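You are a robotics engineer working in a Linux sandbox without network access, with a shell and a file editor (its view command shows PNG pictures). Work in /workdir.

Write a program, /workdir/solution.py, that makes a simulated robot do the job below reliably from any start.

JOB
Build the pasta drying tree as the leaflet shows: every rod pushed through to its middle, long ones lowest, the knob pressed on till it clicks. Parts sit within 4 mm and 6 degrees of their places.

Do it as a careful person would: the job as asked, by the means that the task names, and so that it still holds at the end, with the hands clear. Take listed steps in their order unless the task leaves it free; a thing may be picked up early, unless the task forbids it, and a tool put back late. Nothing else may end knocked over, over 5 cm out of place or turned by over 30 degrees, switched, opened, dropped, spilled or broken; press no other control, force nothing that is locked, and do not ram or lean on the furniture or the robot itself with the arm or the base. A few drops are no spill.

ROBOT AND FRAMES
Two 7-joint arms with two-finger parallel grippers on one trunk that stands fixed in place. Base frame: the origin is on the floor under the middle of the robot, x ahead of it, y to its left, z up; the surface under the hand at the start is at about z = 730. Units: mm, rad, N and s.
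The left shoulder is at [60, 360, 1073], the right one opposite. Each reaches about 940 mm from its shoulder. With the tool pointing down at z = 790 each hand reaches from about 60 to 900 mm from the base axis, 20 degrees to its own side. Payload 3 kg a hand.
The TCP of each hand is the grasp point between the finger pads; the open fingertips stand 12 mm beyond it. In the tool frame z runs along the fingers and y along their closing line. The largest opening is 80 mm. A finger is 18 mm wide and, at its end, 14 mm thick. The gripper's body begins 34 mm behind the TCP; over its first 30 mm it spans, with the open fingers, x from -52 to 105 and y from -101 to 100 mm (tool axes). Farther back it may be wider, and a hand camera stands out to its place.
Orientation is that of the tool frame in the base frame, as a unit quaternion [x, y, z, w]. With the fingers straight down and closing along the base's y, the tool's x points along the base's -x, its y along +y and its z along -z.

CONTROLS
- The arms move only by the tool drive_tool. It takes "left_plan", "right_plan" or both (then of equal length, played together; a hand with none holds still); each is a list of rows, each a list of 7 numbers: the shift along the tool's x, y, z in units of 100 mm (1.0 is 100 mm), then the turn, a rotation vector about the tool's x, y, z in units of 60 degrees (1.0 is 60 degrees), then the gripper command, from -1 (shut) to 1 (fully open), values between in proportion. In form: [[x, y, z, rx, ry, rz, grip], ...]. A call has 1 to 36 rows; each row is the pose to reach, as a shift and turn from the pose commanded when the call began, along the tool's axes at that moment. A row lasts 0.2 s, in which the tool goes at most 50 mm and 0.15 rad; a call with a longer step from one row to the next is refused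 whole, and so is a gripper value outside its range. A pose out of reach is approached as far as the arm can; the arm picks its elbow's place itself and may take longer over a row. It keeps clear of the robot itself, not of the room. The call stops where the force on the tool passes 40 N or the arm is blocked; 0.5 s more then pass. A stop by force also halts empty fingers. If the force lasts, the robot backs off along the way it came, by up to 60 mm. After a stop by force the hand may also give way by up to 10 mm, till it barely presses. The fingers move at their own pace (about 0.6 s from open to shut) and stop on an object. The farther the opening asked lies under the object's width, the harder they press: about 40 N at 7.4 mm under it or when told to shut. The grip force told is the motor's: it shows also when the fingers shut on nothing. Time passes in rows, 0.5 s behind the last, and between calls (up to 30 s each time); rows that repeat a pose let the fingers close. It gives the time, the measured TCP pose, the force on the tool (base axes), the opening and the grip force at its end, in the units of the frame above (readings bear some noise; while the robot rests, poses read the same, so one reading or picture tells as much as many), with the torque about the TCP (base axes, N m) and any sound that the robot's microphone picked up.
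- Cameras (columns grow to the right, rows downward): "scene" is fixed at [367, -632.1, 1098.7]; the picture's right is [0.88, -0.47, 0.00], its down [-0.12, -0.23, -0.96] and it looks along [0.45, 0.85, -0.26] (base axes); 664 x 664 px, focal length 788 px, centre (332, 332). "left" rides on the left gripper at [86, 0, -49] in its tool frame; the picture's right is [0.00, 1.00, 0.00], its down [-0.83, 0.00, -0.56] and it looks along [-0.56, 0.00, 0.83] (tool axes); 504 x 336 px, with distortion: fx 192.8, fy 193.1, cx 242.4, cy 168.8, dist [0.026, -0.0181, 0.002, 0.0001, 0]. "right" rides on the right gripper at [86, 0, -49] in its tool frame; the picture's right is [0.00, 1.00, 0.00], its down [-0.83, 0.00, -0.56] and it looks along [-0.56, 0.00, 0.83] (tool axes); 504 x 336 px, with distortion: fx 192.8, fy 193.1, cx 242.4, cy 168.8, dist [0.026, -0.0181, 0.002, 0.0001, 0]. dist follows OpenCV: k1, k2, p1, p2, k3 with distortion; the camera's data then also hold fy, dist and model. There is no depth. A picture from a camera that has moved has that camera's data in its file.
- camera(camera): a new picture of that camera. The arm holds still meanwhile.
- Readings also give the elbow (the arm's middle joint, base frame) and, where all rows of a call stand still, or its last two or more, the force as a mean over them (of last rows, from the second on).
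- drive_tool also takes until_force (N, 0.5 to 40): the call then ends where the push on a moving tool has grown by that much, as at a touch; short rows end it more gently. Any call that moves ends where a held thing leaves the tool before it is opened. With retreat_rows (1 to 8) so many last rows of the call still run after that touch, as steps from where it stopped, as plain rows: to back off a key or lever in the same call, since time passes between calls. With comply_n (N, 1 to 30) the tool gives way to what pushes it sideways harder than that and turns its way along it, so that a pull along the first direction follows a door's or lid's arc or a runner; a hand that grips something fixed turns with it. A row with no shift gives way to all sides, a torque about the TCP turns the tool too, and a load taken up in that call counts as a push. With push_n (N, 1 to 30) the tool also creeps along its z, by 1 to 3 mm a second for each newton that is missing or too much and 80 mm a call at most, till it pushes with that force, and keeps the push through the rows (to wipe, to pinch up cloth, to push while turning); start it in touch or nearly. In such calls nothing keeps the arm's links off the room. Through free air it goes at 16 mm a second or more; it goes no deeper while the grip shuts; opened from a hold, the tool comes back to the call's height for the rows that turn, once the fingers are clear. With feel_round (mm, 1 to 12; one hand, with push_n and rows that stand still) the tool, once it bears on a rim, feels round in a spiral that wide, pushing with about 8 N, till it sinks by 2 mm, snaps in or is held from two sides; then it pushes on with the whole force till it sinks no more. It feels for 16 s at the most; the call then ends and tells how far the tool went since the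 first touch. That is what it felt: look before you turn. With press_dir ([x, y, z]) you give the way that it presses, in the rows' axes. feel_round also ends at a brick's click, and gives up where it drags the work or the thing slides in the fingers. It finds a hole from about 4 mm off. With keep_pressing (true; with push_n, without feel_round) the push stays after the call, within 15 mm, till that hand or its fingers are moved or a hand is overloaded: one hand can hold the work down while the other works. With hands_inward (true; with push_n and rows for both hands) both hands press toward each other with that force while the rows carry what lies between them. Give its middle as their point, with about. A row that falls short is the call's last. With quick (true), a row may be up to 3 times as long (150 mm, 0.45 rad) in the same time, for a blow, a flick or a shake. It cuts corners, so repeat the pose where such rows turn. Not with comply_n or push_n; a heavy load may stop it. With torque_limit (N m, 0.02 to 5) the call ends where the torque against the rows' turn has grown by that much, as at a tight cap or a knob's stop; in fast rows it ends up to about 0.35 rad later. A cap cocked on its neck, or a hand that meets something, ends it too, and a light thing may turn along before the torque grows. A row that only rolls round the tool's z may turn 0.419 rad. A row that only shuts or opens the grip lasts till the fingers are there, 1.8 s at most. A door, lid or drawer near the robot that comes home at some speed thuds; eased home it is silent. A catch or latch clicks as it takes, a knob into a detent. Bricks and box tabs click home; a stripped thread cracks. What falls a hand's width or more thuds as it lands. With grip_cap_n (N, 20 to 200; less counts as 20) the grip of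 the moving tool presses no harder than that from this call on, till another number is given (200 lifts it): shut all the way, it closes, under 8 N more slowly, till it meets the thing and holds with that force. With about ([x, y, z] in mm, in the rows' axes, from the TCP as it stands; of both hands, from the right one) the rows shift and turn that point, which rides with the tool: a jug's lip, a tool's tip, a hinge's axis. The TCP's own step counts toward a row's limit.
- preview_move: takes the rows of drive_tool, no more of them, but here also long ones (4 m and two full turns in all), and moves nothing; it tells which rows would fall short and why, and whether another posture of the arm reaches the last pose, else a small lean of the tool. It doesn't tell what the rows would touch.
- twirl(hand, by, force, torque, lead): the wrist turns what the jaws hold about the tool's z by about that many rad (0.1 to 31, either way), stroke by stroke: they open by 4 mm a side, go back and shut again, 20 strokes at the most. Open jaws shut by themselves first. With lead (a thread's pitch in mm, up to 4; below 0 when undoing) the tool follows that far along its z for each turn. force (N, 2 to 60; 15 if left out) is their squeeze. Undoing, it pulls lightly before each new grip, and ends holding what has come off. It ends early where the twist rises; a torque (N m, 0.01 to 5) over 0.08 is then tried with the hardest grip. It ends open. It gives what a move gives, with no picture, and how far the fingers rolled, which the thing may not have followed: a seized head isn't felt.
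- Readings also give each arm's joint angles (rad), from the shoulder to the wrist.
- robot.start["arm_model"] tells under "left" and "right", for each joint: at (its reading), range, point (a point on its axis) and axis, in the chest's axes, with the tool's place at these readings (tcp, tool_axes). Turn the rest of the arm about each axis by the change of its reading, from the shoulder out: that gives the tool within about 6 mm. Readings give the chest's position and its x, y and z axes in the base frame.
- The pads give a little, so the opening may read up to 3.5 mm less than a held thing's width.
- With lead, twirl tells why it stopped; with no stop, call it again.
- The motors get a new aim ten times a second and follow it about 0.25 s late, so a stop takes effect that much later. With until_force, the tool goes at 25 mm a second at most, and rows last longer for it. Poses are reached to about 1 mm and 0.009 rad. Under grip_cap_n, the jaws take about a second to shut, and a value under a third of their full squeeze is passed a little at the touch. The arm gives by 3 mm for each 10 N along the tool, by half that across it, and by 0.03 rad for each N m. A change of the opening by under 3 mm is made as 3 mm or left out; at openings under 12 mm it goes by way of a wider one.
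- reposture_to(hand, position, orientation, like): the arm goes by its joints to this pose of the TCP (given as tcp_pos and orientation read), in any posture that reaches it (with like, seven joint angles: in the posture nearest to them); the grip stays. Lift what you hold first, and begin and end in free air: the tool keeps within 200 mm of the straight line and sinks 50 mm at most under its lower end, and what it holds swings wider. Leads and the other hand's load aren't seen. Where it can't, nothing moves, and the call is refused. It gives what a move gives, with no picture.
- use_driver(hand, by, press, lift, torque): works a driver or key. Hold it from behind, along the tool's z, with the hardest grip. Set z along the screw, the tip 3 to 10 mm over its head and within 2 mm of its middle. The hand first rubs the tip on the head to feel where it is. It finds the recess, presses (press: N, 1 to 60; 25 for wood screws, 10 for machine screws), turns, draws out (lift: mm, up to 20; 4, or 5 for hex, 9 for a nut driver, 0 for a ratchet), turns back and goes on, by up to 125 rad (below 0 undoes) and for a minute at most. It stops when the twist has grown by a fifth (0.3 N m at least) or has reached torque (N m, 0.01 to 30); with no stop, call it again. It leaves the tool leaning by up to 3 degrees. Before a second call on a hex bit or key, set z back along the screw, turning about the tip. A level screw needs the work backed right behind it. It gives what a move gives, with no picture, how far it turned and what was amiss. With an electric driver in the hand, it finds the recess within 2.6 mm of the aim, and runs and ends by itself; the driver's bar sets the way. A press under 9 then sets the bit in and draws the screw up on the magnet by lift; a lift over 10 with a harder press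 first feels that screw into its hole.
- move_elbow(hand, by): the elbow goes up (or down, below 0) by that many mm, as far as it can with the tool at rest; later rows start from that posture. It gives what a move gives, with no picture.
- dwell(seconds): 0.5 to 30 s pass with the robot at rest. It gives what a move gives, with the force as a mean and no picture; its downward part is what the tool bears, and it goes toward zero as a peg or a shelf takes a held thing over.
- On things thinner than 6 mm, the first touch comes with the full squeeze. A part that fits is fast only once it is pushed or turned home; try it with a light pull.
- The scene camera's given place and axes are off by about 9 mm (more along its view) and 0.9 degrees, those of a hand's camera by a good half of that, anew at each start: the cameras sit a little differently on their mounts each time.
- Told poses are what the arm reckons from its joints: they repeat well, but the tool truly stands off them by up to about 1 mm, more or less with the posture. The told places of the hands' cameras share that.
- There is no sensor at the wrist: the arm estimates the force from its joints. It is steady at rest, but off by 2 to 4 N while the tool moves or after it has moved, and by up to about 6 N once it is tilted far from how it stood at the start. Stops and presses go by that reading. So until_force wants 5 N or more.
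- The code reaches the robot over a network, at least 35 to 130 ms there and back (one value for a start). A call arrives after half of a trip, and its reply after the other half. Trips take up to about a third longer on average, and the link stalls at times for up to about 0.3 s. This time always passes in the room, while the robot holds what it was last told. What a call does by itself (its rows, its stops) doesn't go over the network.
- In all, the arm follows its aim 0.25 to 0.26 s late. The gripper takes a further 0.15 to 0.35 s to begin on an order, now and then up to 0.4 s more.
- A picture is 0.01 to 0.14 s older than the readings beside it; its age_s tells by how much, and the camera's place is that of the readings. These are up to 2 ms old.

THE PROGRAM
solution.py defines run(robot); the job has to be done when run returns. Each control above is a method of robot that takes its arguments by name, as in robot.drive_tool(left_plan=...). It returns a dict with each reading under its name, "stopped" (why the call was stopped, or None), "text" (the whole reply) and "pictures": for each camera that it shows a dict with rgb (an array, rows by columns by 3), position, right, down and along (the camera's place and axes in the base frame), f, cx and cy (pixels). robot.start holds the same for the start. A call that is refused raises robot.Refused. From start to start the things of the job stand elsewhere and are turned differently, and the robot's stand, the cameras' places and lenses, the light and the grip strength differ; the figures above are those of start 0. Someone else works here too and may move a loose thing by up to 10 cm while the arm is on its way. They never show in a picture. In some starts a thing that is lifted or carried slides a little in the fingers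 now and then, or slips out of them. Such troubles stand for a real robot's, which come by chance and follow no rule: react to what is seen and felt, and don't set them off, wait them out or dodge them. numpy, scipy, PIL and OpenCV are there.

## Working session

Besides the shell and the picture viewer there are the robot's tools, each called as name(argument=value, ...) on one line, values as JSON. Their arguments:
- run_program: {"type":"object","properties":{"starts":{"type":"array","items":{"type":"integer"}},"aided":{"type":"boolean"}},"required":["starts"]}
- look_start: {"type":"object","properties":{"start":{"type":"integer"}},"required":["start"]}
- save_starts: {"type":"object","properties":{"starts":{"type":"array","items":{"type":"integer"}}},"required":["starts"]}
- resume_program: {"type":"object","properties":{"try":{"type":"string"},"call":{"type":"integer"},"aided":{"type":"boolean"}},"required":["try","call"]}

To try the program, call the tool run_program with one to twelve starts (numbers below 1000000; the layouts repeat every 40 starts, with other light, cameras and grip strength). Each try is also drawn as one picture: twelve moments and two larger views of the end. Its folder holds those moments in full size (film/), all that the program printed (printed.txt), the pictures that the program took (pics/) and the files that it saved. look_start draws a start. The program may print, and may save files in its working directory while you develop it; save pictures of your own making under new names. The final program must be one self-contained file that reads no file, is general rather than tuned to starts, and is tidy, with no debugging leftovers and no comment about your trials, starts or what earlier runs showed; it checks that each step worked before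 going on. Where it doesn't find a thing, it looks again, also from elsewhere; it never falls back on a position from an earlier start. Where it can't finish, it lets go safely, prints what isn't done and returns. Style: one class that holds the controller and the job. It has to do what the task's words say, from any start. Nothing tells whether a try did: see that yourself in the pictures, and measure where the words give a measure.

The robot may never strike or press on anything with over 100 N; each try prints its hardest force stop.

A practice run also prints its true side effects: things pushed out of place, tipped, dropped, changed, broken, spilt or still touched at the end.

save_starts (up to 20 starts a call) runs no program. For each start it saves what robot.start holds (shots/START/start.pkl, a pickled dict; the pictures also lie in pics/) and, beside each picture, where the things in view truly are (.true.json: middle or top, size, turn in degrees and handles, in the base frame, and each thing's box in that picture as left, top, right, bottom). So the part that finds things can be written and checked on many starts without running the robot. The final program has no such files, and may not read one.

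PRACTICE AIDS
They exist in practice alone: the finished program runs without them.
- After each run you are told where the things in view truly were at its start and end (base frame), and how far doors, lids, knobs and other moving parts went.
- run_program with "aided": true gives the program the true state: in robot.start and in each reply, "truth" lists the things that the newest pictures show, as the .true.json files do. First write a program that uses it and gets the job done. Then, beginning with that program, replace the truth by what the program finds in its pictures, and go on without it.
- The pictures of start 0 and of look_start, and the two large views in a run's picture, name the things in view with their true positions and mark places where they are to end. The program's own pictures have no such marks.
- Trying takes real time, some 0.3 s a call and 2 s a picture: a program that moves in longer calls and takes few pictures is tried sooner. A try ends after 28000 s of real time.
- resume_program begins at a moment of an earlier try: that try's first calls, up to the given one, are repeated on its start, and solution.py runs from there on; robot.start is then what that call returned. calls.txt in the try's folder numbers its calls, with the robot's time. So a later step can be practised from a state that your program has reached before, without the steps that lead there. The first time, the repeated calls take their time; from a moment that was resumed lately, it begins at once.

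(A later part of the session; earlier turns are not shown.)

```bash
cd /workdir && cat dev/p2_vision.py
```

```text
# ---------------------------------------------------------------- edge models
# An edge sample is a row: point, tangent, the normals of the two faces that meet there, the way out
# of its tone, its tone, and when it shows: as an outline only, with either face, or with both faces.
OUTLINE, CREASE, INLAY = range(3)
TONES = ("wood", "white", "dark", "red", "green", "yellow")


def samples(point, tangent, face_a, face_b, tone, shows, out=None):
    vectors = np.broadcast_arrays(point, tangent, face_a, face_b, np.add(face_a, face_b) if out is None else out)
    rows = np.concatenate(vectors, -1).reshape(-1, 15)
    return np.c_[rows, np.tile((TONES.index(tone), shows), (len(rows), 1))]


def box_edges(centre, half, tone, spacing, trim=1.5, shows=CREASE):
    rows = []
    for k, a, b in itertools.product(range(3), (-1, 1), (-1, 1)):
        along, face_a, face_b = np.roll(np.eye(3), -k, 0) * ((1,), (a,), (b,))
        if half[k] > trim:
            run = np.linspace(trim - half[k], half[k] - trim, int(2 * half[k] / spacing) + 2)
            rows.append(samples(centre + (face_a + face_b) * half + run[:, None] * along, along, face_a, face_b, tone, shows))
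    return np.vstack(rows)


def ring(count, offset=0.0):
    angles = (np.arange(count) + offset) * 2 * np.pi / count
    return np.c_[np.cos(angles), np.sin(angles), np.zeros(count)]


def turned_edges(outline, tones, spacings):
    """Edges of a turned piece; its outline (z, radius) has a tone and a spacing for each stretch."""
    outline = np.array(outline, float)
    slopes = unit(np.diff(outline, axis=0))
    faces = [lambda out, s=s: out * s[0] - Z * s[1] for s in slopes]
    rows, out, coarse = [], ring(36), ring(24)
    for k, (tone, spacing) in enumerate(zip(tones, np.broadcast_to(spacings, len(tones)))):
        count = max(int((outline[k + 1, 0] - outline[k, 0]) / spacing + 0.5), 0)
        for share in (np.arange(count) + 0.5) / max(count, 1):
            z, radius = outline[k] + share * (outline[k + 1] - outline[k])
            rows.append(samples(out * radius + z * Z, Z * slopes[k, 0] + out * slopes[k, 1],
                                faces[k](ring(36, -0.5)), faces[k](ring(36, 0.5)), tone, OUTLINE))
        if k and np.cross(np.r_[slopes[k - 1], 0], np.r_[slopes[k], 0])[2] < 0:
            rows.append(samples(coarse * outline[k, 1] + outline[k, 0] * Z, np.cross(Z, coarse),
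                                faces[k - 1](coarse), faces[k](coarse), tone, OUTLINE))
    return np.vstack(rows)


def pit_edges(wall, out, up, bevel):
    """Where the dark of a bevelled hole ends: below the bevel, or on the rim where that hides the bevel."""
    return np.r_[samples(wall - up * bevel, np.cross(up, out), up, unit(up - out), "dark", INLAY, out),
                 samples(wall + out * bevel, np.cross(up, out), up, unit(up - out), "dark", OUTLINE, out)]


def bore_mouths():
    """Poses of the twelve bore mouths on the post, z out of the face."""
    return [frame(height * Z + side * POST_HALF * np.eye(3)[axis], side * np.eye(3)[axis], Z)
            for height, axis, _ in BORES for side in (1, -1)]


def edges_of(kind):
    if kind == "board":
        return box_edges(-Z * (BOARD_Z - TABLE_Z) / 2, (*BOARD_HALF, (BOARD_Z - TABLE_Z) / 2), "dark", 12, 20, OUTLINE)
    if kind == "leaflet":
        sheet = box_edges(Z * LEAFLET_SIZE[1] / 2, (0.2, LEAFLET_SIZE[0] / 2, LEAFLET_SIZE[1] / 2), "white", 12, 5, OUTLINE)
        sheet[:, :15] = (sheet[:, :15].reshape(-1, 3) @ turn(Y, LEAFLET_LEAN)[:3, :3].T).reshape(-1, 15)
        return sheet
    if kind == "foot":
        rim = box_edges(0 * Z, (*SOCKET_HALF, 0), "dark", 2, 2)
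        rim = rim[rim[:, 14] > 0]
        return np.r_[box_edges(-Z * FOOT_HEIGHT / 2, (FOOT_HALF, FOOT_HALF, FOOT_HEIGHT / 2), "white", 4, 3),
                     pit_edges(rim[:, :3], rim[:, 12:15] - Z, Z, SOCKET_BEVEL)]
    if kind == "post":
        peg = [(POST_LENGTH + 1, PEG_RADIUS), (POST_LENGTH + PEG_LENGTH - 1.2, PEG_RADIUS),
               (POST_LENGTH + PEG_LENGTH, PEG_RADIUS - 1.2), (POST_LENGTH + PEG_LENGTH, 0)]
        rows = [box_edges(Z * POST_LENGTH / 2, (POST_HALF, POST_HALF, POST_LENGTH / 2), "wood", 4),
                turned_edges(peg, ["wood"] * 3, 3)]
        tenon = box_edges(-Z * TENON_LENGTH / 2, (*TENON_HALF, TENON_LENGTH / 2), "wood", 3, 2.5, OUTLINE)
        rows.append(tenon[tenon[:, 2] < -1])
        rows += [pit_edges(apply(mouth, ring(16) * BORE_RADIUS), ring(16) @ mouth[:3, :3].T, mouth[:3, 2], BORE_BEVEL)
                 for mouth in bore_mouths()]
        return np.vstack(rows)
    if kind == "knob":
        return turned_edges([(0, 0), *KNOB_OUTLINE], ["red"] * len(KNOB_OUTLINE), 2.5)
    end, tip = ROD_LENGTH[kind] / 2, ROD_LENGTH[kind] / 2 - ROD_TIP
    half = [(tip, ROD_RADIUS), (end - ROD_BEVEL, ROD_RADIUS), (end, ROD_RADIUS - ROD_BEVEL), (end, 0)]
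    outline = [(-z, radius) for z, radius in half[::-1]] + half
    return np.vstack([turned_edges(outline, [kind] * 3 + ["wood"] + [kind] * 3, (2.5,) * 3 + (5,) + (2.5,) * 3)]
                     + [samples(ring(24) * ROD_RADIUS + side * tip * Z, np.cross(Z, ring(24)), ring(24), ring(24), kind, INLAY, -side * Z)
                        for side in (1, -1)])


EDGES = {kind: edges_of(kind) for kind in ("board", "leaflet", "foot", "post", "knob", *ROD_LENGTH)}

# ---------------------------------------------------------------- pictures
# Whatever a fit may move is a node with a pose. A chain of nodes leads from the base frame to a camera
# or to a part; a "stand" is a hand at the time of a picture.
GAMMA = 1.5  # With this power of the pixel values a blurred edge stays in its place.


def ramp(value, low, high):
    return np.clip((value - low) / (high - low), 0, 1)


def tones_of(rgb):
    """How much each pixel looks like each of the TONES."""
    hue, saturation, value = cv2.split(cv2.cvtColor(cv2.GaussianBlur(np.float32(rgb), (0, 0), 0.7), cv2.COLOR_RGB2HSV))
    hue = (hue + 60) % 360 - 60
    coloured = ramp(saturation * value, 0.035, 0.08)
    return np.dstack([
        ramp(hue, 12, 20) * ramp(hue, 48, 41) * ramp(saturation, 0.12, 0.28) * coloured,
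        ramp(saturation, 0.4, 0.24) * ramp(value, 0.28, 0.5),
        ramp(value, 0.5, 0.3),
        ramp(hue, -35, -20) * ramp(hue, 16, 9) * ramp(saturation, 0.35, 0.55) * coloured,
        ramp(hue, 70, 90) * ramp(hue, 170, 150) * ramp(saturation, 0.2, 0.38) * coloured,
        ramp(hue, 38, 43) * ramp(hue, 75, 65) * ramp(saturation, 0.35, 0.55) * ramp(value, 0.15, 0.3)]).astype(np.float32)


def make_view(picture, chain, stands, screens):
    rgb = np.asarray(picture["rgb"], np.float32) / 255
    return SimpleNamespace(rgb=rgb ** GAMMA, tones=tones_of(rgb * chain[-1].gain), chain=chain, stands=stands, screens=screens,
                           focal=np.array((picture["f"], picture.get("fy", picture["f"]))),
                           centre=np.array((picture["cx"], picture["cy"])), dist=np.array(picture.get("dist", [0.0] * 5)))


def balance_white(views, neutral):
    """Sets the gains of the views' camera so that these points come out grey."""
    colours = []
    for view in views:
        pixels, seen = project(view, neutral)
        colours.append(read(cv2.blur(view.rgb, (3, 3)), pixels[None])[0][seen] ** (1 / GAMMA) + 1e-3)
    colours = np.vstack(colours)
    colours = colours[(colours.max(1) < 0.98) & (colours.min(1) > 0.55 * colours.max(1))]
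    if len(colours) > 20:
        gain = views[0].chain[-1].gain = 1 / np.median(colours / colours.mean(1, keepdims=True), 0)
        for view in views:
            view.tones = tones_of(view.rgb ** (1 / GAMMA) * gain)


def told_pose(picture):
    return frame(picture["position"], picture["along"], np.array(picture["right"]))


def end_of(chain):
    return np.linalg.multi_dot([np.eye(4), np.eye(4)] + [node.pose for node in chain])


def chain_of(part, view):
    return [part] if part.hand is None else [view.stands[part.hand.side], part]


def project(view, points):
    """Pixels of points in the base frame, and which of them are in the picture."""
    local = apply(inv(end_of(view.chain)), points)
    x, y = np.moveaxis(np.clip(local[..., :2] / np.maximum(local[..., 2:], 1), -2, 2), -1, 0)
    k1, k2, p1, p2, k3 = view.dist
    r2 = x * x + y * y
    radial = 1 + r2 * (k1 + r2 * (k2 + r2 * k3))
    pixels = view.centre + view.focal * np.stack([x * radial + 2 * p1 * x * y + p2 * (r2 + 2 * x * x),
                                                  y * radial + 2 * p2 * x * y + p1 * (r2 + 2 * y * y)], -1)
    inside = (local[..., 2] > 15) & (r2 < 2.7) & (pixels > 2).all(-1) & (pixels < np.array(view.rgb.shape[1::-1]) - 3).all(-1)
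    return pixels, inside


def rays_of(view, pixels):
    lens = np.array([(view.focal[0], 0, view.centre[0]), (0, view.focal[1], view.centre[1]), Z])
    flat = cv2.undistortPoints(np.reshape(pixels, (-1, 1, 2)).astype(float), lens, view.dist)[:, 0]
    return unit(np.c_[flat, np.ones(len(flat))]) @ end_of(view.chain)[:3, :3].T


def read(image, pixels):
    """The image's values at a two-dimensional array of pixels."""
    return cv2.remap(image, pixels.astype(np.float32), None, cv2.INTER_LINEAR, borderMode=cv2.BORDER_REPLICATE)


def hidden(eye, points, blocks):
    """Which points lie in or behind the blocks."""
    covered = np.zeros(points.shape[:-1], bool)
    for T, half, radius in blocks:
        start, way = (eye - T[:3, 3]) @ T[:3, :3], (points - eye) @ T[:3, :3] + 1e-9
        if (abs(start) > half + radius).any():
            a, b = (-half - radius - start) / way, (half + radius - start) / way
            enter, leave = np.minimum(a, b).max(-1), np.maximum(a, b).min(-1)
            covered |= (enter < leave) & (enter < 1) & (leave > 0)
    return covered


def showing(view, part, scenery):
    """The edge samples of a part that the view should show; other parts of the scenery may hide some."""
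    T, eye = end_of(chain_of(part, view)), end_of(view.chain)[:3, 3]
    edges = EDGES[part.kind]
    sight = apply(inv(T), eye) - edges[:, :3]
    distance = np.linalg.norm(sight, axis=1)
    facing = np.einsum("nfk,nk->nf", edges[:, 6:12].reshape(-1, 2, 3), sight) / distance[:, None]
    front = facing > 0
    thin = (front & (facing * 30 * view.focal[0] < 4 * distance[:, None])).any(1)
    face_on = facing[:, 0] > 0.3
    chosen = np.choose(edges[:, 16].astype(int), (front[:, 0] != front[:, 1], front.any(1) & ~thin, face_on & front[:, 1]))
    if part.kind != "board":
        chosen &= face_on | (edges[:, 15] != TONES.index("dark"))
    edges = edges[chosen & (abs((sight * edges[:, 3:6]).sum(1)) < 0.998 * distance)]
    points = apply(T, edges[:, :3])
    screens = view.screens + [(B, half, radius + 0.8) for other in scenery if other is not part and other.kind != "board"
                              for B, half, radius in part_blocks(other.kind, end_of(chain_of(other, view)))]
    seen = project(view, points)[1] & ~hidden(eye, points, screens)
    if part.kind == "post":
        seen &= (edges[:, 16] == INLAY) | ~hidden(eye, points, [(*part_blocks("post", T)[0][:2], -0.1)])
    if part.kind == "knob":
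        ball, way = KNOB_BALL * Z - edges[:, :3], unit(apply(inv(T), eye) - edges[:, :3])
        seen &= ((ball * way).sum(1) < 0) | (np.linalg.norm(np.cross(ball, way), axis=1) > 13)
    return edges[seen]


def match_edges(view, part, edges, reach):
    """For each edge sample: its point, how its pixel moves across the edge with that point, how far off
    the picture's edge is, how clear that edge is (0 to 1), and its share among samples that crowd it.

    The unit is a pixel; close by it is more.
    """
    T = end_of(chain_of(part, view))
    points = apply(T, edges[:, :3])
    pixels = project(view, points)[0]
    slope = np.stack([project(view, points + 0.05 * axis)[0] - pixels for axis in np.eye(3)], -1) / 0.05
    along = unit(np.einsum("nij,nj->ni", slope, edges[:, 3:6] @ T[:3, :3].T) + 1e-9)
    across = along[:, ::-1] * (1, -1)
    across *= np.sign(np.einsum("ni,nij,nj->n", across, slope, edges[:, 12:15] @ T[:3, :3].T) + 1e-12)[:, None]
    stride = np.maximum(0.7 * np.linalg.norm(np.einsum("ni,nij->nj", across, slope), axis=1, keepdims=True), 1)
    offsets = np.arange(-int(2 * reach) - 7, int(2 * reach) + 8) / 2
    line = pixels[:, None] + offsets[:, None] * (across * stride)[:, None]
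    colour = sum(read(view.rgb, line + shift * along[:, None]) for shift in (-1, 0, 1)) / 3
    change = np.linalg.norm(ndimage.gaussian_filter1d(colour, 1.2, axis=1, order=1), axis=-1)
    contrast = change / (ndimage.gaussian_filter1d(colour.max(-1), 2, axis=1) + 0.02) ** (1 - 1 / GAMMA)
    tones = read(view.tones, line)
    tone = np.take_along_axis(tones, edges[:, 15, None, None].astype(int), 2)[..., 0]
    if part.hand and part.kind in ROD_LENGTH:  # Seen lengthwise, a rod may glare.
        grazing = abs(unit(points - end_of(view.chain)[:3, 3]) @ T[:3, 2] * edges[:, 5]) > 0.85
        tone = np.minimum(tone + grazing[:, None] * tones[..., TONES.index("white")], 1)
    inner, outer = np.roll(tone, 3, 1), np.roll(tone, -3, 1)
    plain = np.isin(edges[:, 15], (TONES.index("wood"), TONES.index("white")))[:, None]
    clear = contrast / (contrast + 0.03) * (0.15 + 0.85 * inner) * (1 - np.where(plain, 0.35, 0.7) * outer)
    peak = (change >= np.roll(change, 1, 1)) & (change > np.roll(change, -1, 1)) & (abs(offsets) <= reach + 0.5)
    best = np.argmax(peak * clear * np.exp(-0.5 * (offsets / reach) ** 2), 1).clip(1, len(offsets) - 2)
    rows = np.arange(len(best))
    before, here, after = (change[rows, best + k] for k in (-1, 0, 1))
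    off = offsets[best] + 0.25 * np.clip((after - before) / np.maximum(2 * here - before - after, 1e-6), -1, 1)
    share = 1 / np.maximum(1 - cdist(pixels, pixels) / 2, 0).sum(1)
    return points, np.einsum("ni,nij->nj", across, slope) / stride, off, clear[rows, best] * peak[rows, best], share


def fit(views, parts, free, scenery=(), reaches=(6, 4, 2.5, 1.5, 1.5)):
    """Moves the free nodes till the parts' edges lie on those of the views.

    free pairs each node with how far it may shift along and turn about its parent's axes.
    """
    means = [getattr(node, "told", node.pose) for node, _ in free]
    weights = np.concatenate([np.asarray(leeway, float) ** -2 for _, leeway in free])
    slot = {id(node): 6 * k for k, (node, _) in enumerate(free)}
    for reach in reaches:
        rows, misses, clarity = [np.zeros((0, len(weights)))], [[]], [[]]
        for view, part in itertools.product(views, parts):
            edges = showing(view, part, scenery)
            if not len(edges):
                continue
            points, slope, off, clear, share = match_edges(view, part, edges, reach)
            J = np.zeros((len(points), len(weights)))
            for sign, chain in ((1, chain_of(part, view)), (-1, view.chain)):
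                for k, node in enumerate(chain):
                    if id(node) in slot:
                        axes, pivot = end_of(chain[:k])[:3, :3], end_of(chain[:k + 1])[:3, 3]
                        J[:, slot[id(node)]:slot[id(node)] + 6] += sign * np.c_[slope @ axes, np.cross(points - pivot, slope) @ axes]
            rows.append(J), misses.append(off), clarity.append(clear * share)
        J, off, clear = np.vstack(rows), np.concatenate(misses), np.concatenate(clarity)
        drift = np.concatenate([np.r_[node.pose[:3, 3] - mean[:3, 3], step_of(node.pose @ inv(mean))[3:]]
                                for (node, _), mean in zip(free, means)])
        step = np.zeros(len(weights))
        for width in (reach, reach / 2, reach / 3, reach / 3):
            weight = clear / (1 + ((off - J @ step) / width) ** 2) ** 2 / width
            step = np.linalg.solve(J.T @ (J * weight[:, None]) + np.diag(weights), J.T @ (weight * off) - weights * drift)
        for (node, _), move in zip(free, step.reshape(-1, 6)):
            node.pose = pose(node.pose[:3, 3] + move[:3], nudge(move)[:3, :3] @ node.pose[:3, :3])
    for (node, _), mean in zip(free, means):
        if getattr(node, "kind", None) in ROUND:
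            node.pose = frame(node.pose[:3, 3], node.pose[:3, 2], mean[:3, 0])


def support(views, part, scenery=(), reach=1.0):
    """How well the views bear out a part's pose (0 to 1), and by how many edge samples."""
    total, count = 0.0, 0.0
    for view in views:
        edges = showing(view, part, scenery)
        if len(edges):
            off, clear, share = match_edges(view, part, edges, 1.5 * reach)[2:]
            total, count = total + share @ (clear * np.exp(-0.5 * (off / reach) ** 2)), count + share.sum()
    return total / (count + 10), round(count)


# ---------------------------------------------------------------- finding things
FLAT = (15, 15, 0.05, 1e-4, 1e-4, 0.1)
FREE = (8, 8, 8, 0.2, 0.2, 0.2)
PINCHED = (8, 0.4, 8, 0.001, 0.2, 0.005)
RESTING = (6, 6, 0.7, 0.01, 0.01, 0.15)
STANDING = {"foot": (2, 2, 0.3, 0.003, 0.003, 0.02), "post": (2, 2, 0.4, 0.01, 0.01, 0.01)}
STAND = (0.6, 0.6, 0.6, 0.002, 0.002, 0.002)
# The least support with which a part counts as found, and as seen where it is expected.
FOUND = {"knob": 0.22, **dict.fromkeys(("foot", "post", *ROD_LENGTH), 0.32)}
SEEN = {kind: 0.8 * level for kind, level in FOUND.items()}


def new_part(kind, T):
    return SimpleNamespace(kind=kind, pose=T, hand=None)


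def best_place(views, mix, height, pattern, yaws):
    """The level pose at this height where a pattern of rectangles (centre, half size, weight) best meets
    a mix of tones, and its score."""
    cell = 4.0
    grid = np.dstack(np.meshgrid(np.arange(350, 1400, cell), np.arange(-700, 900, cell), [height], indexing="ij"))
    total, count = 0.0, 0.3
    for view in views:
        pixels, seen = project(view, grid)
        seen &= ~hidden(end_of(view.chain)[:3, 3], grid, view.screens)
        total, count = total + seen * read(view.tones @ np.float32([mix.get(tone, 0) for tone in TONES]), pixels), count + seen
    span = int(max(np.hypot(*np.add(np.abs(centre), half)) for centre, half, _ in pattern) / cell)
    around = np.moveaxis(np.mgrid[-span:span + 1, -span:span + 1], 0, -1) * cell
    best = (-np.inf, None)
    for yaw in yaws:
        local = around @ turn(Z, yaw)[:2, :2]
        patches = [(abs(local - centre) < half).all(-1) for centre, half, _ in pattern]
        kernel = sum(patch * weight / patch.sum() for patch, (_, _, weight) in zip(patches, pattern))
        score = cv2.filter2D(total / count, -1, kernel, borderType=cv2.BORDER_CONSTANT)
        at = np.unravel_index(score.argmax(), score.shape)
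        best = max(best, (score[at], pose(grid[at]) @ turn(Z, yaw)), key=lambda pair: pair[0])
    return best


def bands(half, offset, width, weight):
    """Four rectangles along the sides of a rectangle."""
    return ([((side * (half[0] + offset), 0), (width / 2, half[1]), weight / 4) for side in (1, -1)]
            + [((0, side * (half[1] + offset)), (half[0], width / 2), weight / 4) for side in (1, -1)])


def find_foot(views):
    pattern = bands((55, 55), -10, 40, 1) + bands((FOOT_HALF, FOOT_HALF), 25, 20, -1)
    score, T = best_place(views, {"white": 1, "dark": -1}, BOARD_Z + FOOT_HEIGHT / 2, pattern, np.arange(-45, 45, 5) * DEG)
    return new_part("foot", shifted(T, Z * FOOT_HEIGHT / 2)) if score > 0.6 else None


def find_board(views):
    pattern = bands(BOARD_HALF, -12, 20, 1) + bands(BOARD_HALF, 15, 20, -1) + [((0, 0), BOARD_HALF, 1)]
    score, T = best_place(views, {"dark": 1, "wood": -1}, BOARD_Z - 3, pattern, np.arange(-30, 31, 1.5) * DEG)
    return new_part("board", shifted(T, 3 * Z)) if score > 0.8 else None


def find_leaflet(views):
    half = LEAFLET_SIZE[0] / 2
    pattern = [((30, 0), (26, half), 1), ((-20, 0), (16, half), -0.6)] + [((20, side * (half + 35)), (20, 20), -0.2) for side in (1, -1)]
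    score, T = best_place(views, {"white": 1, "wood": -1, "dark": -0.3}, TABLE_Z, pattern, np.arange(-45, 46, 3) * DEG)
    leaflet = new_part("leaflet", T)
    fit(views, [leaflet], [(leaflet, FLAT)], (), (12, 8, 6, 4, 3, 2))
    return leaflet if support(views, leaflet, (), 2)[0] > 0.15 else None


def pit_map(view):
    """How much each pixel looks like a bore: a small dark spot in wood."""
    size = int(22 * view.focal[0] / max(np.linalg.norm(end_of(view.chain)[:3, 3] - (800, 150, 780)), 250)) | 1
    disc = cv2.getStructuringElement(cv2.MORPH_ELLIPSE, (size, size))
    light = cv2.GaussianBlur(view.rgb[..., 0], (0, 0), 0.7) + 0.01
    darker = 1 - light / cv2.morphologyEx(light, cv2.MORPH_CLOSE, disc)
    return ramp(darker, 0.3, 0.8) * ramp(cv2.blur(view.tones[..., TONES.index("wood")], (size, size)), 0.25, 0.5)


def spots(views, maps, areas, most):
    """Points on which blobs of several views agree, the surest first; areas bounds a blob's square mm."""
    lines = []
    for view, image in zip(views, maps):
        _, _, stats, centres = cv2.connectedComponentsWithStats((image > 0.45).astype(np.uint8))
        keep = (stats[1:, cv2.CC_STAT_AREA] >= 4) & (stats[1:, cv2.CC_STAT_AREA] < 6000)
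        if keep.any():
            camera, rays = end_of(view.chain), rays_of(view, centres[1:][keep])
            lines.append((camera[:3, 3], rays, stats[1:, cv2.CC_STAT_AREA][keep] * (rays @ camera[:3, 2]) ** 3 / view.focal[0] ** 2))
    points = [np.zeros((0, 3))]
    for (eye_a, a, size_a), (eye_b, b, size_b) in itertools.combinations(lines, 2):
        cosine, base_a, base_b = a @ b.T, (a @ (eye_b - eye_a))[:, None], b @ (eye_b - eye_a)
        far_a = (base_a - cosine * base_b) / (1.000001 - cosine ** 2)
        far_b = cosine * far_a - base_b
        on_a, on_b = eye_a + a[:, None] * far_a[..., None], eye_b + b * far_b[..., None]
        good = (np.linalg.norm(on_a - on_b, axis=-1) < 4) & (abs(cosine) < 0.985) & (far_a > 0) & (far_b > 0)
        for area in (size_a[:, None] * far_a ** 2, size_b * far_b ** 2):
            good &= (area > areas[0]) & (area < areas[1])
        points.append((on_a + on_b)[good] / 2)
    points = np.vstack(points)
    points = points[(abs(points - (800, 100, 870)) < (350, 750, 143)).all(1)]
    found = []
    while len(points) and len(found) < most:
        near = np.linalg.norm(points[:, None] - points, axis=-1) < 5
        group = near[near.sum(1).argmax()]
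        found.append(points[group].mean(0))
        points = points[np.linalg.norm(points - found[-1], axis=1) > 7]
    return found


def probe(views, maps, points, normals=None):
    """How far the maps bear out sets of points (sets, points, 3), summed over the views that face them."""
    total = 0.0
    for view, image in zip(views, maps):
        eye = end_of(view.chain)[:3, 3]
        pixels, seen = project(view, points)
        seen &= ~hidden(eye, points, view.screens)
        if normals is not None:
            seen &= (unit(eye - points) * normals).sum(-1) > 0.35
        total = total + (seen * (read(image, pixels) - 0.25)).sum(1)
    return total


def post_guesses(views):
    maps = [pit_map(view) for view in views]
    guesses = []
    for a, b in itertools.permutations(spots(views, maps, (20, 260), 30), 2):
        if abs(np.linalg.norm(b - a) - (BORES[2][0] - BORES[0][0])) < 4:
            level = frame(a, b - a, Z if abs(unit(b - a)[2]) < 0.7 else X)
            guesses += [level @ turn(Z, roll) @ pose((1 - POST_HALF, 0, -height)) @ turn(Z, axis * np.pi / 2)
                        for roll in np.arange(12) * 30 * DEG for height, axis, _ in BORES[:4]]
    guesses = [T for T in guesses if TABLE_Z - 8 < (moved_balls(T, part_balls("post")) @ (0, 0, 1, -1)).min() < BOARD_Z + 40]
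    if not guesses:
        return []
    mouths = np.array(guesses)[:, None] @ np.array(bore_mouths())
    score = probe(views, [cv2.dilate(image, np.ones((3, 3))) for image in maps], mouths[..., :3, 3] - mouths[..., :3, 2], mouths[..., :3, 2])
    return [guesses[k] for k in np.argsort(-score)]


def rod_guesses(views, kind):
    maps = [np.ascontiguousarray(view.tones[..., TONES.index(kind)]) for view in views]
    return [frame((a + b) / 2, b - a, Z + 0.01 * X) for a, b in itertools.combinations(spots(views, maps, (60, 800), 12), 2)
            if abs(np.linalg.norm(b - a) - ROD_LENGTH[kind] + ROD_TIP) < 9]


def knob_guesses(views, scenery):
    maps = [np.ascontiguousarray(view.tones[..., TONES.index("red")]) for view in views]
    ways = [*(ring(8) - 0.09 * Z), Z]
    rods = [shape for rod in scenery if rod.kind == "red" and rod.hand is None for shape in part_blocks(rod.kind, rod.pose)]
    return [frame(spot, way, Z + 0.01 * X) @ pose(-22 * Z) for spot in spots(views, maps, (550, 2400), 12)
            if clearance(np.r_[spot, 0][None], rods) > 8 for way in ways]


def same_place(a, b):
    centre = Z * (POST_LENGTH / 2 if a.kind == "post" else 0)
    tilt = abs(a.pose[:3, 2] @ b.pose[:3, 2]) if a.kind in ROD_LENGTH else a.pose[:3, 2] @ b.pose[:3, 2]
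    return np.linalg.norm(apply(a.pose, centre) - apply(b.pose, centre)) < 7 and tilt > 0.95


def find_parts(views, kind, scenery):
    """The parts of a kind that the views show and the scenery doesn't hold yet, the surest first."""
    guesses = post_guesses(views) if kind == "post" else knob_guesses(views, scenery) if kind == "knob" else rod_guesses(views, kind)
    tried, found = [other for other in scenery if other.kind == kind], []
    for T in guesses:
        part = new_part(kind, T)
        if len(found) < 18 and not any(same_place(part, other) for other in tried):
            tried.append(new_part(kind, T))
            fit(views, [part], [(part, FREE)], scenery, (4, 3, 2, 1.5))
            part.support = support(views, part, scenery)[0]
            found.append(part)
    kept = [other for other in scenery if other.kind == kind]
    known = len(kept)
    for part in sorted(found, key=lambda part: -part.support):
        if part.support > FOUND[kind] and not any(same_place(part, other) for other in kept):
            kept.append(part)
    return kept[known:]


def other_poses(part):
    """Poses to which a part may have slid in the fingers, or with which it could be mistaken."""
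    T = part.pose
    if part.kind == "knob":
        ball = pose(apply(T, KNOB_BALL * Z))
        return [ball @ turn(Y if part.hand else Z, angle * DEG) @ inv(ball) @ T for angle in (-25, 25, -55, 55, -100, 100, 180)]
    if part.hand is None:
        return [T @ pose(shift * Z) for shift in (-9, 9)]
    return [turn(Y, angle * DEG) @ T @ pose(shift * Z) for angle in (0, -4, 4, -9, 9, -15, 15, -23, 23, -33, 33) for shift in (0, -9, 9)]


def loosened(part, leeway=FREE):
    """A part with its leeway for a fit. A held rod or post is first set square between the pads, where it has to stay."""
    if part.hand and part.kind != "knob":
        face = max(part.pose[:3, :2].T, key=lambda axis: abs(axis[1]))
        part.pose, leeway = swing(face, Y * np.sign(face[1])) @ part.pose, PINCHED
        part.pose[1, 3] = 0
    return part, leeway


def refit(views, part, leeway, scenery, starts=()):
    """Fits a part from its pose and from other starts, keeps the best, and gives its support."""
    results = []
    for k, part.pose in enumerate([part.pose, *starts]):
        fit(views, [part], [loosened(part, leeway)], scenery)
        results.append((support(views, part, scenery)[0], -k, part.pose))
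    score, _, part.pose = max(results, key=lambda result: result[0] + 0.04 * (result[1] == 0))
    return score
```

```bash
cd /workdir && cat dev/p3_motion.py dev/p4_look.py
```

```text
class PastaTree:
    """The controller of both arms and the job."""

    def __init__(self, robot):
        self.robot = robot
        self.random = np.random.default_rng(0)
        self.arms = {}
        for side in SIDES:
            model = robot.start["arm_model"][side]
            ends = np.array(model["range"]) * JOINT_SIGN[side][:, None]
            self.arms[side] = SimpleNamespace(
                side=side, shoulder=np.add(model["point"][0], robot.start["chest position"]),
                low=ends.min(1) + 0.04, high=ends.max(1) - 0.04, opening=80.0, held=None, origin=None, tries=0)
        self.clicked = False
        self.knob_moves = 0
        self.take_readings(robot.start)
        for arm in self.arms.values():
            arm.aim = arm.tool
        self.cameras = {name: SimpleNamespace(pose=T, told=T, gain=1.0) for name, T in
                        (("left", MOUNT), ("right", MOUNT), ("scene", told_pose(robot.start["pictures"]["scene"])))}
        self.parts = []
        self.keep_out = []
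        self.near_edge = 0.0
        self.fixtures = [block(np.eye(4), (700, 0, TABLE_Z - 200), (1500, 1500, 200))]

    # ------------------------------------------------------------ driving the arms

    def take_readings(self, reply):
        self.reply = reply
        self.clicked |= bool(re.search(r"heard:.*(snap|click)", reply["text"]))
        for side, arm in self.arms.items():
            arm.tool = pose(reply[side + "_tcp_pos"], Rotation.from_quat(reply[side + "_orientation"]).as_matrix())
            arm.q = np.array(reply[side + "_joint angles"]) * JOINT_SIGN[side]
            arm.width = reply[side + "_gripper_width"]
            arm.force = np.array(reply[side + "_wrist_force"])

    def drive(self, arm, tools, **options):
        """Plays these tool poses as rows. Tells whether the arm got through them."""
        for first in range(0, len(tools), 36):
            rows = [[*(step_of(inv(arm.aim) @ tool) / np.repeat((100, 60 * DEG), 3)).tolist(), arm.opening / 40 - 1]
                    for tool in tools[first:first + 36]]
            self.take_readings(self.robot.drive_tool(**{arm.side + "_plan": rows}, **options))
            if self.reply["stopped"] or "out of reach" in self.reply["text"]:
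                arm.aim = arm.tool
                return False
            arm.aim = tools[first:first + 36][-1]
        return True

    @staticmethod
    def straight(start, end, stride=30.0):
        distance, angle = apart(start, end)
        count = int(np.ceil(max(distance / stride, angle / (stride * 0.004), 1e-6)))
        return [between(start, end, (k + 1) / count) for k in range(count)]

    def line(self, arm, tool, stride=30.0, **options):
        return self.drive(arm, self.straight(arm.aim, tool, stride), **options)

    def set_jaws(self, arm, opening, **options):
        arm.opening = float(np.clip(opening, 0, 80))
        self.drive(arm, [arm.aim] * 2, **options)

    # ------------------------------------------------------------ keeping clear

    def other(self, arm):
        return self.arms[SIDES[arm.side == "left"]]

    def obstacles(self, arm, without=()):
        """Everything that this arm has to keep clear of, as blocks; without names parts or the other arm."""
        blocks, other = self.fixtures + self.keep_out, self.other(arm)
        if not among(other, without):
            blocks = blocks + arm_blocks(other, other.q)
        for part in self.parts:
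            if part is not arm.held and not among(part, without):
                blocks = blocks + part_blocks(part.kind, self.place_of(part))
        return blocks

    def place_of(self, part):
        """A part's pose in the base frame; that of a held part is kept in the tool's frame."""
        return part.pose if part.hand is None else part.hand.aim @ part.pose

    @staticmethod
    def hand_shape(arm):
        shape = hand_balls(max(arm.opening, arm.width))
        return shape if arm.held is None else np.r_[shape, moved_balls(arm.held.pose, part_balls(arm.held.kind))]

    @staticmethod
    def room(arm, q, shape, blocks):
        """The clearance of the whole arm at these postures; the links get an extra allowance."""
        links = link_poses(arm.shoulder, q)
        return np.minimum(clearance(moved_balls(links[..., 7, :, :], shape), blocks),
                          clearance(arm_balls(links), blocks) - 5)

    def good_postures(self, arm, tool, blocks, near=None):
        """Clear postures for a tool pose with their costs, the best first."""
        q = postures(arm, tool)
        gap = clearance(arm_balls(link_poses(arm.shoulder, q)), blocks)
        cost = strain(arm, q) + (np.maximum(45 - gap, 0) / 30) ** 2
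        if near is not None:
            cost = cost + 0.04 * ((q - near) ** 2).sum(1)
        order = [k for k in np.argsort(cost) if gap[k] > 12]
        return q[order], cost[order]

    def posture_for(self, arm, tools, blocks, near=None):
        """The best posture at the first of these poses from which the arm can follow the others."""
        candidates, costs = self.good_postures(arm, tools[0], blocks, near)
        steps = [T for a, b in zip(tools, tools[1:]) for T in self.straight(a, b, 40)]
        best, tried = (None, np.inf), []
        for q, cost in zip(candidates, costs):
            if cost >= best[1] or len(tried) == 4:
                break
            if any(abs(q - other).max() < 0.4 for other in tried):
                continue
            tried.append(q)
            path = follow(arm, q, [tools[0]] + steps)
            if path is not None and clearance(arm_balls(link_poses(arm.shoulder, path)), blocks).min() > 10:
                cost += strain(arm, path).max() - strain(arm, q)
                best = min(best, (q, cost), key=lambda pair: pair[1])
        return best

    def route(self, arm, goal):
        """Clear joint waypoints from here to the goal, or None; a load stays over the table if it can."""
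        shape, blocks = self.hand_shape(arm), self.obstacles(arm)
        ends = np.array([arm.q, goal])
        end_tools = link_poses(arm.shoulder, ends)[:, 7]
        end_room = self.room(arm, ends, shape, blocks)
        nodes = list(ends)
        for q, tool in zip(ends, end_tools):
            for shift in (60 * Z, 140 * Z, 240 * Z, 120 * Z - 90 * X, -90 * tool[:3, 2], 80 * Z - 120 * tool[:3, 2]):
                path = follow(arm, q, self.straight(tool, shifted(tool, shift), 60))
                nodes += [] if path is None else [path[-1]]
        pairs = self.random.integers(len(nodes), size=(2, 220))
        share = self.random.random((220, 1))
        mixed = np.array(nodes)[pairs[0]] * share + np.array(nodes)[pairs[1]] * (1 - share)
        scatter = self.random.normal(size=mixed.shape) * self.random.uniform(0.05, 0.45, (220, 1))
        nodes = np.r_[nodes, np.clip(mixed + scatter, arm.low + 0.1, arm.high - 0.1)]

        def is_clear(q, margin, over_table):
            tools = link_poses(arm.shoulder, q)[:, 7]
            away = np.linalg.norm(tools[:, None, :3, 3] - end_tools[:, :3, 3], axis=-1)
            clear = self.room(arm, q, shape, blocks) > np.minimum(margin, (end_room - 1.5 + 0.15 * away).min(1))
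            if over_table:
                clear &= tools[:, 0, 3] > min(end_tools[:, 0, 3].min() - 25, self.near_edge + 60)
                clear &= tools[:, 2, 3] < end_tools[:, 2, 3].max() + 150
            return clear

        for margin, over_table in ((25, arm.held is not None), (15, False)):
            usable = nodes[is_clear(nodes, margin, over_table) | (np.arange(len(nodes)) < 2)]
            length = np.linalg.norm((usable[:, None] - usable) * (2, 2, 1.5, 1.5, 1, 1, 0.6), axis=-1) + 0.2
            checked = set()
            for _ in range(250):
                _, before = csgraph.dijkstra(length, indices=1, return_predecessors=True)
                if before[0] < 0:
                    break
                path = [0]
                while path[-1] != 1:
                    path.append(before[path[-1]])
                for a, b in zip(path, path[1:]):
                    count = int(length[a, b] / 0.05) + 2
                    if (a, b) not in checked and not is_clear(np.linspace(usable[a], usable[b], count), margin, over_table).all():
                        length[a, b] = length[b, a] = 0
                        break
                    checked.add((a, b))
                else:
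                    return usable[path[1:]]
        return None

    def travel(self, arm, goal, make_way=True):
        """Takes the arm through free air to a posture."""
        waypoints = self.route(arm, goal)
        if waypoints is None and make_way and self.other(arm).held is None:
            self.park(self.other(arm), make_way=False)
            waypoints = self.route(arm, goal)
        if waypoints is None:
            raise Setback(f"there is no clear way for the {arm.side} arm")
        for start, end in zip([arm.q, *waypoints], waypoints):
            count = int(abs((end - start) * (1, 1, 1, 1, 0.8, 1, 0.5)).max() / 0.9) + 1
            for q in np.linspace(start, end, count + 1)[1:]:
                tool = link_poses(arm.shoulder, q)[7]
                try:
                    self.take_readings(self.robot.reposture_to(
                        hand=arm.side, position=tool[:3, 3].tolist(), like=(q * JOINT_SIGN[arm.side]).tolist(),
                        orientation=Rotation.from_matrix(tool[:3, :3]).as_quat().tolist()))
                    arm.aim = arm.tool if self.reply["stopped"] else tool
                except self.robot.Refused as refusal:
                    print('REFUSED', refusal)
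                    count = int(abs(q - arm.q).max() / 0.04) + 1
                    self.drive(arm, list(link_poses(arm.shoulder, np.linspace(arm.q, q, count + 1)[1:])[:, 7]))
                if apart(arm.aim, tool)[0] > 5 or self.reply["stopped"]:
                    raise Setback(f"the {arm.side} arm stopped on its way: {self.reply['stopped']}")

    def park(self, arm, make_way=True):
        """Takes a hand up and aside; with a load it stays over the table."""
        side = np.sign(arm.shoulder[1])
        place = frame((430, 500 * side, 1110) if arm.held is None else (self.near_edge + 80, 300 * side, 1120), -Z, -X)
        if apart(arm.aim, place)[0] > 10:
            q, _ = self.posture_for(arm, [place], self.obstacles(arm, [self.other(arm)]), arm.q)
            if q is None:
                raise Setback(f"the {arm.side} arm can't get out of the way")
            self.travel(arm, q, make_way)

    def sweep(self, arm, q, tools):
        """The postures along straight lines from q through these poses, or None if the arm can't follow."""
        ends = [link_poses(arm.shoulder, q)[7], *tools]
        return follow(arm, q, [T for a, b in zip(ends, ends[1:]) for T in self.straight(a, b, 40)])

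    def approach(self, arm, plan):
        """Travels to where a plan begins, after the other arm has left the room that the plan needs."""
        other = self.other(arm)
        if self.room(arm, self.sweep(arm, plan.q, plan.tools), self.hand_shape(arm), arm_blocks(other, other.q)).min() < 20:
            self.park(other)
        self.travel(arm, plan.q)

    def withdraw(self, arm):
        """Draws an open hand back from whatever is near, along its fingers if that way is clear."""
        shape, blocks, back = self.hand_shape(arm), self.obstacles(arm), -arm.aim[:3, 2]

        def merit(tool):
            path = follow(arm, arm.q, np.linspace(arm.aim, tool, 9)[1:])
            return -np.inf if path is None else np.minimum(self.room(arm, path, shape, blocks), 2).sum()

        self.line(arm, max((shifted(arm.aim, HOVER * unit(way)) for way in (back, back + Z, Z, Z - X, -X)), key=merit), 15)

    def take_viewpoint(self, arm, sights, wish, slopes, distance, reserved=(), unlike=()):
        """Brings a hand's camera to look from as near to the wished direction as it can.

        sights pairs points with the blocks that must not hide them; the camera aims at the first.
        """
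        shape, blocks, target = self.hand_shape(arm), [*self.obstacles(arm), *reserved], sights[0][0]
        options = []
        for bearing, slope, far in itertools.product(np.arange(0, 360, 15) * DEG, np.multiply(slopes, DEG), (1, 1.25, 1.6)):
            along = np.array((np.cos(slope) * np.cos(bearing), np.cos(slope) * np.sin(bearing), -np.sin(slope)))
            cost = (angle_between(along, wish) / 0.45) ** 2 + 2 * (far - 1)
            options.append((cost, frame(target - along * distance * far, along, np.cross(Z, along))))
        best = (None, np.inf)
        for cost, camera in sorted(options, key=lambda option: option[0]):
            if cost > min(best[1], 16):
                break
            lines = [(np.linspace(camera[:3, 3], point, 25)[:-4], screens) for point, screens in sights]
            if any(clearance(np.c_[line, np.full(len(line), 8.0)], screens) < 0 for line, screens in lines):
                continue
            for roll in np.arange(8) * 45 * DEG:
                tool = camera @ turn(Z, roll) @ turn(X, -5 * DEG) @ inv(self.cameras[arm.side].pose)
                total = cost + sum(4 * np.exp(-(apart(tool, other)[1] / 0.9) ** 2) for other in unlike)
                if total < best[1] and clearance(moved_balls(tool, shape), blocks) > 28:
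                    q, extra = self.good_postures(arm, tool, blocks, arm.q)
                    if len(q) and total + extra[0] < best[1]:
                        best = (q[0], total + extra[0])
        if best[0] is None:
            raise Setback(f"the {arm.side} camera can't get a view")
        self.travel(arm, best[0], make_way=False)

    # ------------------------------------------------------------ looking

    def views_of(self, pictures):
        stands = {"scene": SimpleNamespace(pose=np.eye(4), told=np.eye(4))}
        for side, arm in self.arms.items():
            tool = told_pose(pictures[side]) @ inv(MOUNT) if side in pictures else arm.tool
            stands[side] = SimpleNamespace(pose=tool, told=tool)
        views = []
        for name, picture in pictures.items():
            screens = []
            for side, arm in self.arms.items():
                screens += finger_blocks(stands[side].pose, arm.width)
                if side != name:
                    palm, _, *rest = arm_blocks(arm, arm.q)
                    screens += [palm] + [(T, half, 0.75 * radius) for T, half, radius in rest]
            views.append(make_view(picture, [stands[name], self.cameras[name]], stands, screens))
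        return views

    def look(self, *names):
        return self.views_of({name: self.robot.camera(camera=name)["pictures"][name] for name in names})

    def overview(self, middle, scatter):
        """Pictures of the whole board from high up, taken from places that are scattered by so much."""
        self.keep_out = [block(pose((middle[0], middle[1], TABLE_Z)), (150, 0, 132), (330, 520, 132))]
        views = []
        try:
            for arm in self.arms.values():
                side, been = np.sign(arm.shoulder[1]), [arm.aim]
                for place, wish in (((20, 120), (0.2, 0.4)), ((60, 150), (0, 0)), ((20, 170), (0.25, -0.6))):
                    target = np.r_[middle[:2] + np.multiply(place, (1, side)) + self.random.uniform(-scatter, scatter, 2), BOARD_Z + 15]
                    other = self.other(arm)
                    try:
                        self.take_viewpoint(arm, [(target, arm_blocks(other, other.q))], (wish[0], wish[1] * side, -1), range(35, 86, 10), 340, unlike=been)
                    except Setback:
                        if self.reply["stopped"]:
                            raise
                        continue
                    been.append(arm.aim)
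                    views += self.look(arm.side)
        finally:
            self.keep_out = []
        return views + self.look("scene")

    def calibrate(self, views, parts, reaches):
        """Finds where the cameras really sit, together with the places of these resting parts."""
        free = [(part, FLAT if part.kind in ("foot", "board") else FREE) for part in parts]
        free += [(camera, (6, 6, 6, 0.012, 0.012, 0.012)) for camera in self.cameras.values()]
        if reaches[0] < 5:
            free += [(view.chain[0], STAND) for view in views if view.chain[0] is not view.stands["scene"]]
        fit(views, parts, free, self.parts or parts, reaches)

    def find_ground(self, views):
        """The board, the foot and the leaflet as the views show them; the first time the cameras are set by them."""
        board, foot = find_board(views), find_foot(views)
        if board is None or foot is None:
            return []
        if self.parts:
            standing = [part for part in self.parts if part.kind in KIT]
            fit(views, [board, foot], [(board, FLAT), (foot, FLAT)], [foot, *standing], (10, 8, 6, 4, 3, 2, 1.5))
            before = self.find("foot").pose
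            foot.pose = min((foot.pose @ turn(Z, k * np.pi / 2) for k in range(4)), key=lambda T: apart(T, before)[1])
        else:
            self.calibrate(views, [foot, board], (12, 10, 8, 6, 4, 3, 2))
            neutral = apply(foot.pose, np.r_[ring(20) * 35, ring(20) * 55, ring(40) * 125 - FOOT_HEIGHT * Z])
            for camera in self.cameras.values():
                balance_white([view for view in views if view.chain[-1] is camera], neutral)
            self.calibrate(views, [foot, board], (2, 1.5))
            foot.pose = max((foot.pose, foot.pose @ turn(Z, np.pi / 2)), key=lambda T: support(views, new_part("foot", T))[0])
        leaflet = find_leaflet(views) or next((part for part in self.parts if part.kind == "leaflet"), None)
        return [board, foot] + ([leaflet] if leaflet else [])

    def survey(self, attempt):
        """Looks the table over and finds every part anew; while one is missing, it looks again from elsewhere."""
        first = not self.parts
        if first:
            views = self.views_of(self.robot.start["pictures"])
            rough = find_foot(views) or find_board(views)
            middle = rough.pose[:3, 3] if rough else np.array((750.0, 0, 0))
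        else:
            views, middle = [], self.find("board").pose[:3, 3]
            for arm in sorted(self.arms.values(), key=lambda arm: arm.held is not None):
                self.park(arm)
        for scatter in (min(20 * attempt, 60), 100, 180):
            views = views[-7:] + self.overview(middle, scatter)
            found = self.find_ground(views)
            if not found:
                continue
            self.near_edge = found[0].pose[0, 3] - BOARD_HALF[0] - 50
            known = [part for part in self.parts if part.kind in KIT]
            kept = [part for part in known if part.hand or refit(views, part, FREE, found + known, other_poses(part)) > FOUND[part.kind]]
            for kind, count in KIT.items():
                for part in kept:
                    if part.kind == kind and not any(other.kind == kind and same_place(part, other) for other in found):
                        found.append(part)
                missing = count - sum(part.kind == kind for part in found)
                if missing:
                    found += find_parts(views, kind, found)[:missing]
            self.parts = found
            if first:
                self.calibrate(views, [part for part in found if part.kind not in ("leaflet", "knob")], (2, 1.5))
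            if sum(part.kind in KIT for part in found) == len(STEPS):
                return
        if not self.parts:
            raise Setback("the board and the foot are not to be seen")

    def watch(self, step, arm, anew=False):
        """Sets the free hand's camera to see from the side how the held part meets its place; anew, from elsewhere."""
        other, base = self.other(arm), self.find(step.base)
        now, place = self.place_of(arm.held), base.pose @ step.place
        way = place[:3, 3] - now[:3, 3]
        target = place[:3, 3] - (POST_HALF + 10) * unit(way) * (step.kind in ROD_LENGTH) + 10 * Z * (step.kind not in ROD_LENGTH)
        across = unit(np.cross(Z, way) if step.kind in ROD_LENGTH else arm.aim[:3, 1] * (1, 1, 0))
        across *= np.sign(across @ (target - other.shoulder))
        end = shifted(arm.aim, way)
        path = self.sweep(arm, arm.q, [end, end @ pose(-HOVER * Z)])
        reserved = part_blocks(step.kind, shifted(now, way)) + [shape for q in ([] if path is None else path) for shape in arm_blocks(arm, q)]
        leaflet = [shape for part in self.parts if part.kind == "leaflet" for shape in part_blocks(part.kind, part.pose)]
        palm, _, *links = arm_blocks(arm, arm.q)
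        sights = [(target, [palm, *links, *leaflet])]
        if step.kind in ROD_LENGTH and path is not None:
            outward = np.sign(place[:3, 2] @ (place - arm.aim)[:3, 3]) * place[:3, 2]
            sights.append((place[:3, 3] + 50 * outward, arm_blocks(arm, self.sweep(arm, arm.q, [end])[-1])))
        slopes = (0, 8, 16) if step.kind == "knob" else range(22, 73, 10)
        wish = apply(turn(Z, self.random.uniform(-0.7, 0.7) * anew), across) - np.tan(slopes[0] * DEG) * Z
        self.take_viewpoint(other, sights, wish, slopes, 160, reserved, [other.aim] * anew)

    def measure(self, step, part, search=False):
        """Looks with all cameras at a part and at what takes it. Gives the part's pose in the base frame."""
        views = self.look(*CAMERAS)
        bases = [self.find(kind) for kind in ("foot", "post") if kind in ("foot", step.base)]
        square = min(bases[0].pose @ symmetries("post"), key=lambda T: apart(T, bases[-1].pose)[1])
        bases[-1].pose = pose(bases[-1].pose[:3, 3], square[:3, :3])
        free = [(base, STANDING[base.kind]) for base in bases] + [(stand, STAND) for stand in views[0].stands.values()]
        before = part.pose
        for thorough in (search, True):
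            if thorough:
                part.pose = before
                refit(views, part, FREE, self.parts, other_poses(part))
            fit(views, [part, *bases], [loosened(part), *free], self.parts)
            if all(support(views, thing, self.parts)[0] > SEEN[thing.kind] for thing in (part, bases[-1])):
                return end_of(chain_of(part, views[0]))
        raise Setback(f"the {step.base} or the part for it is not where it should be")
```

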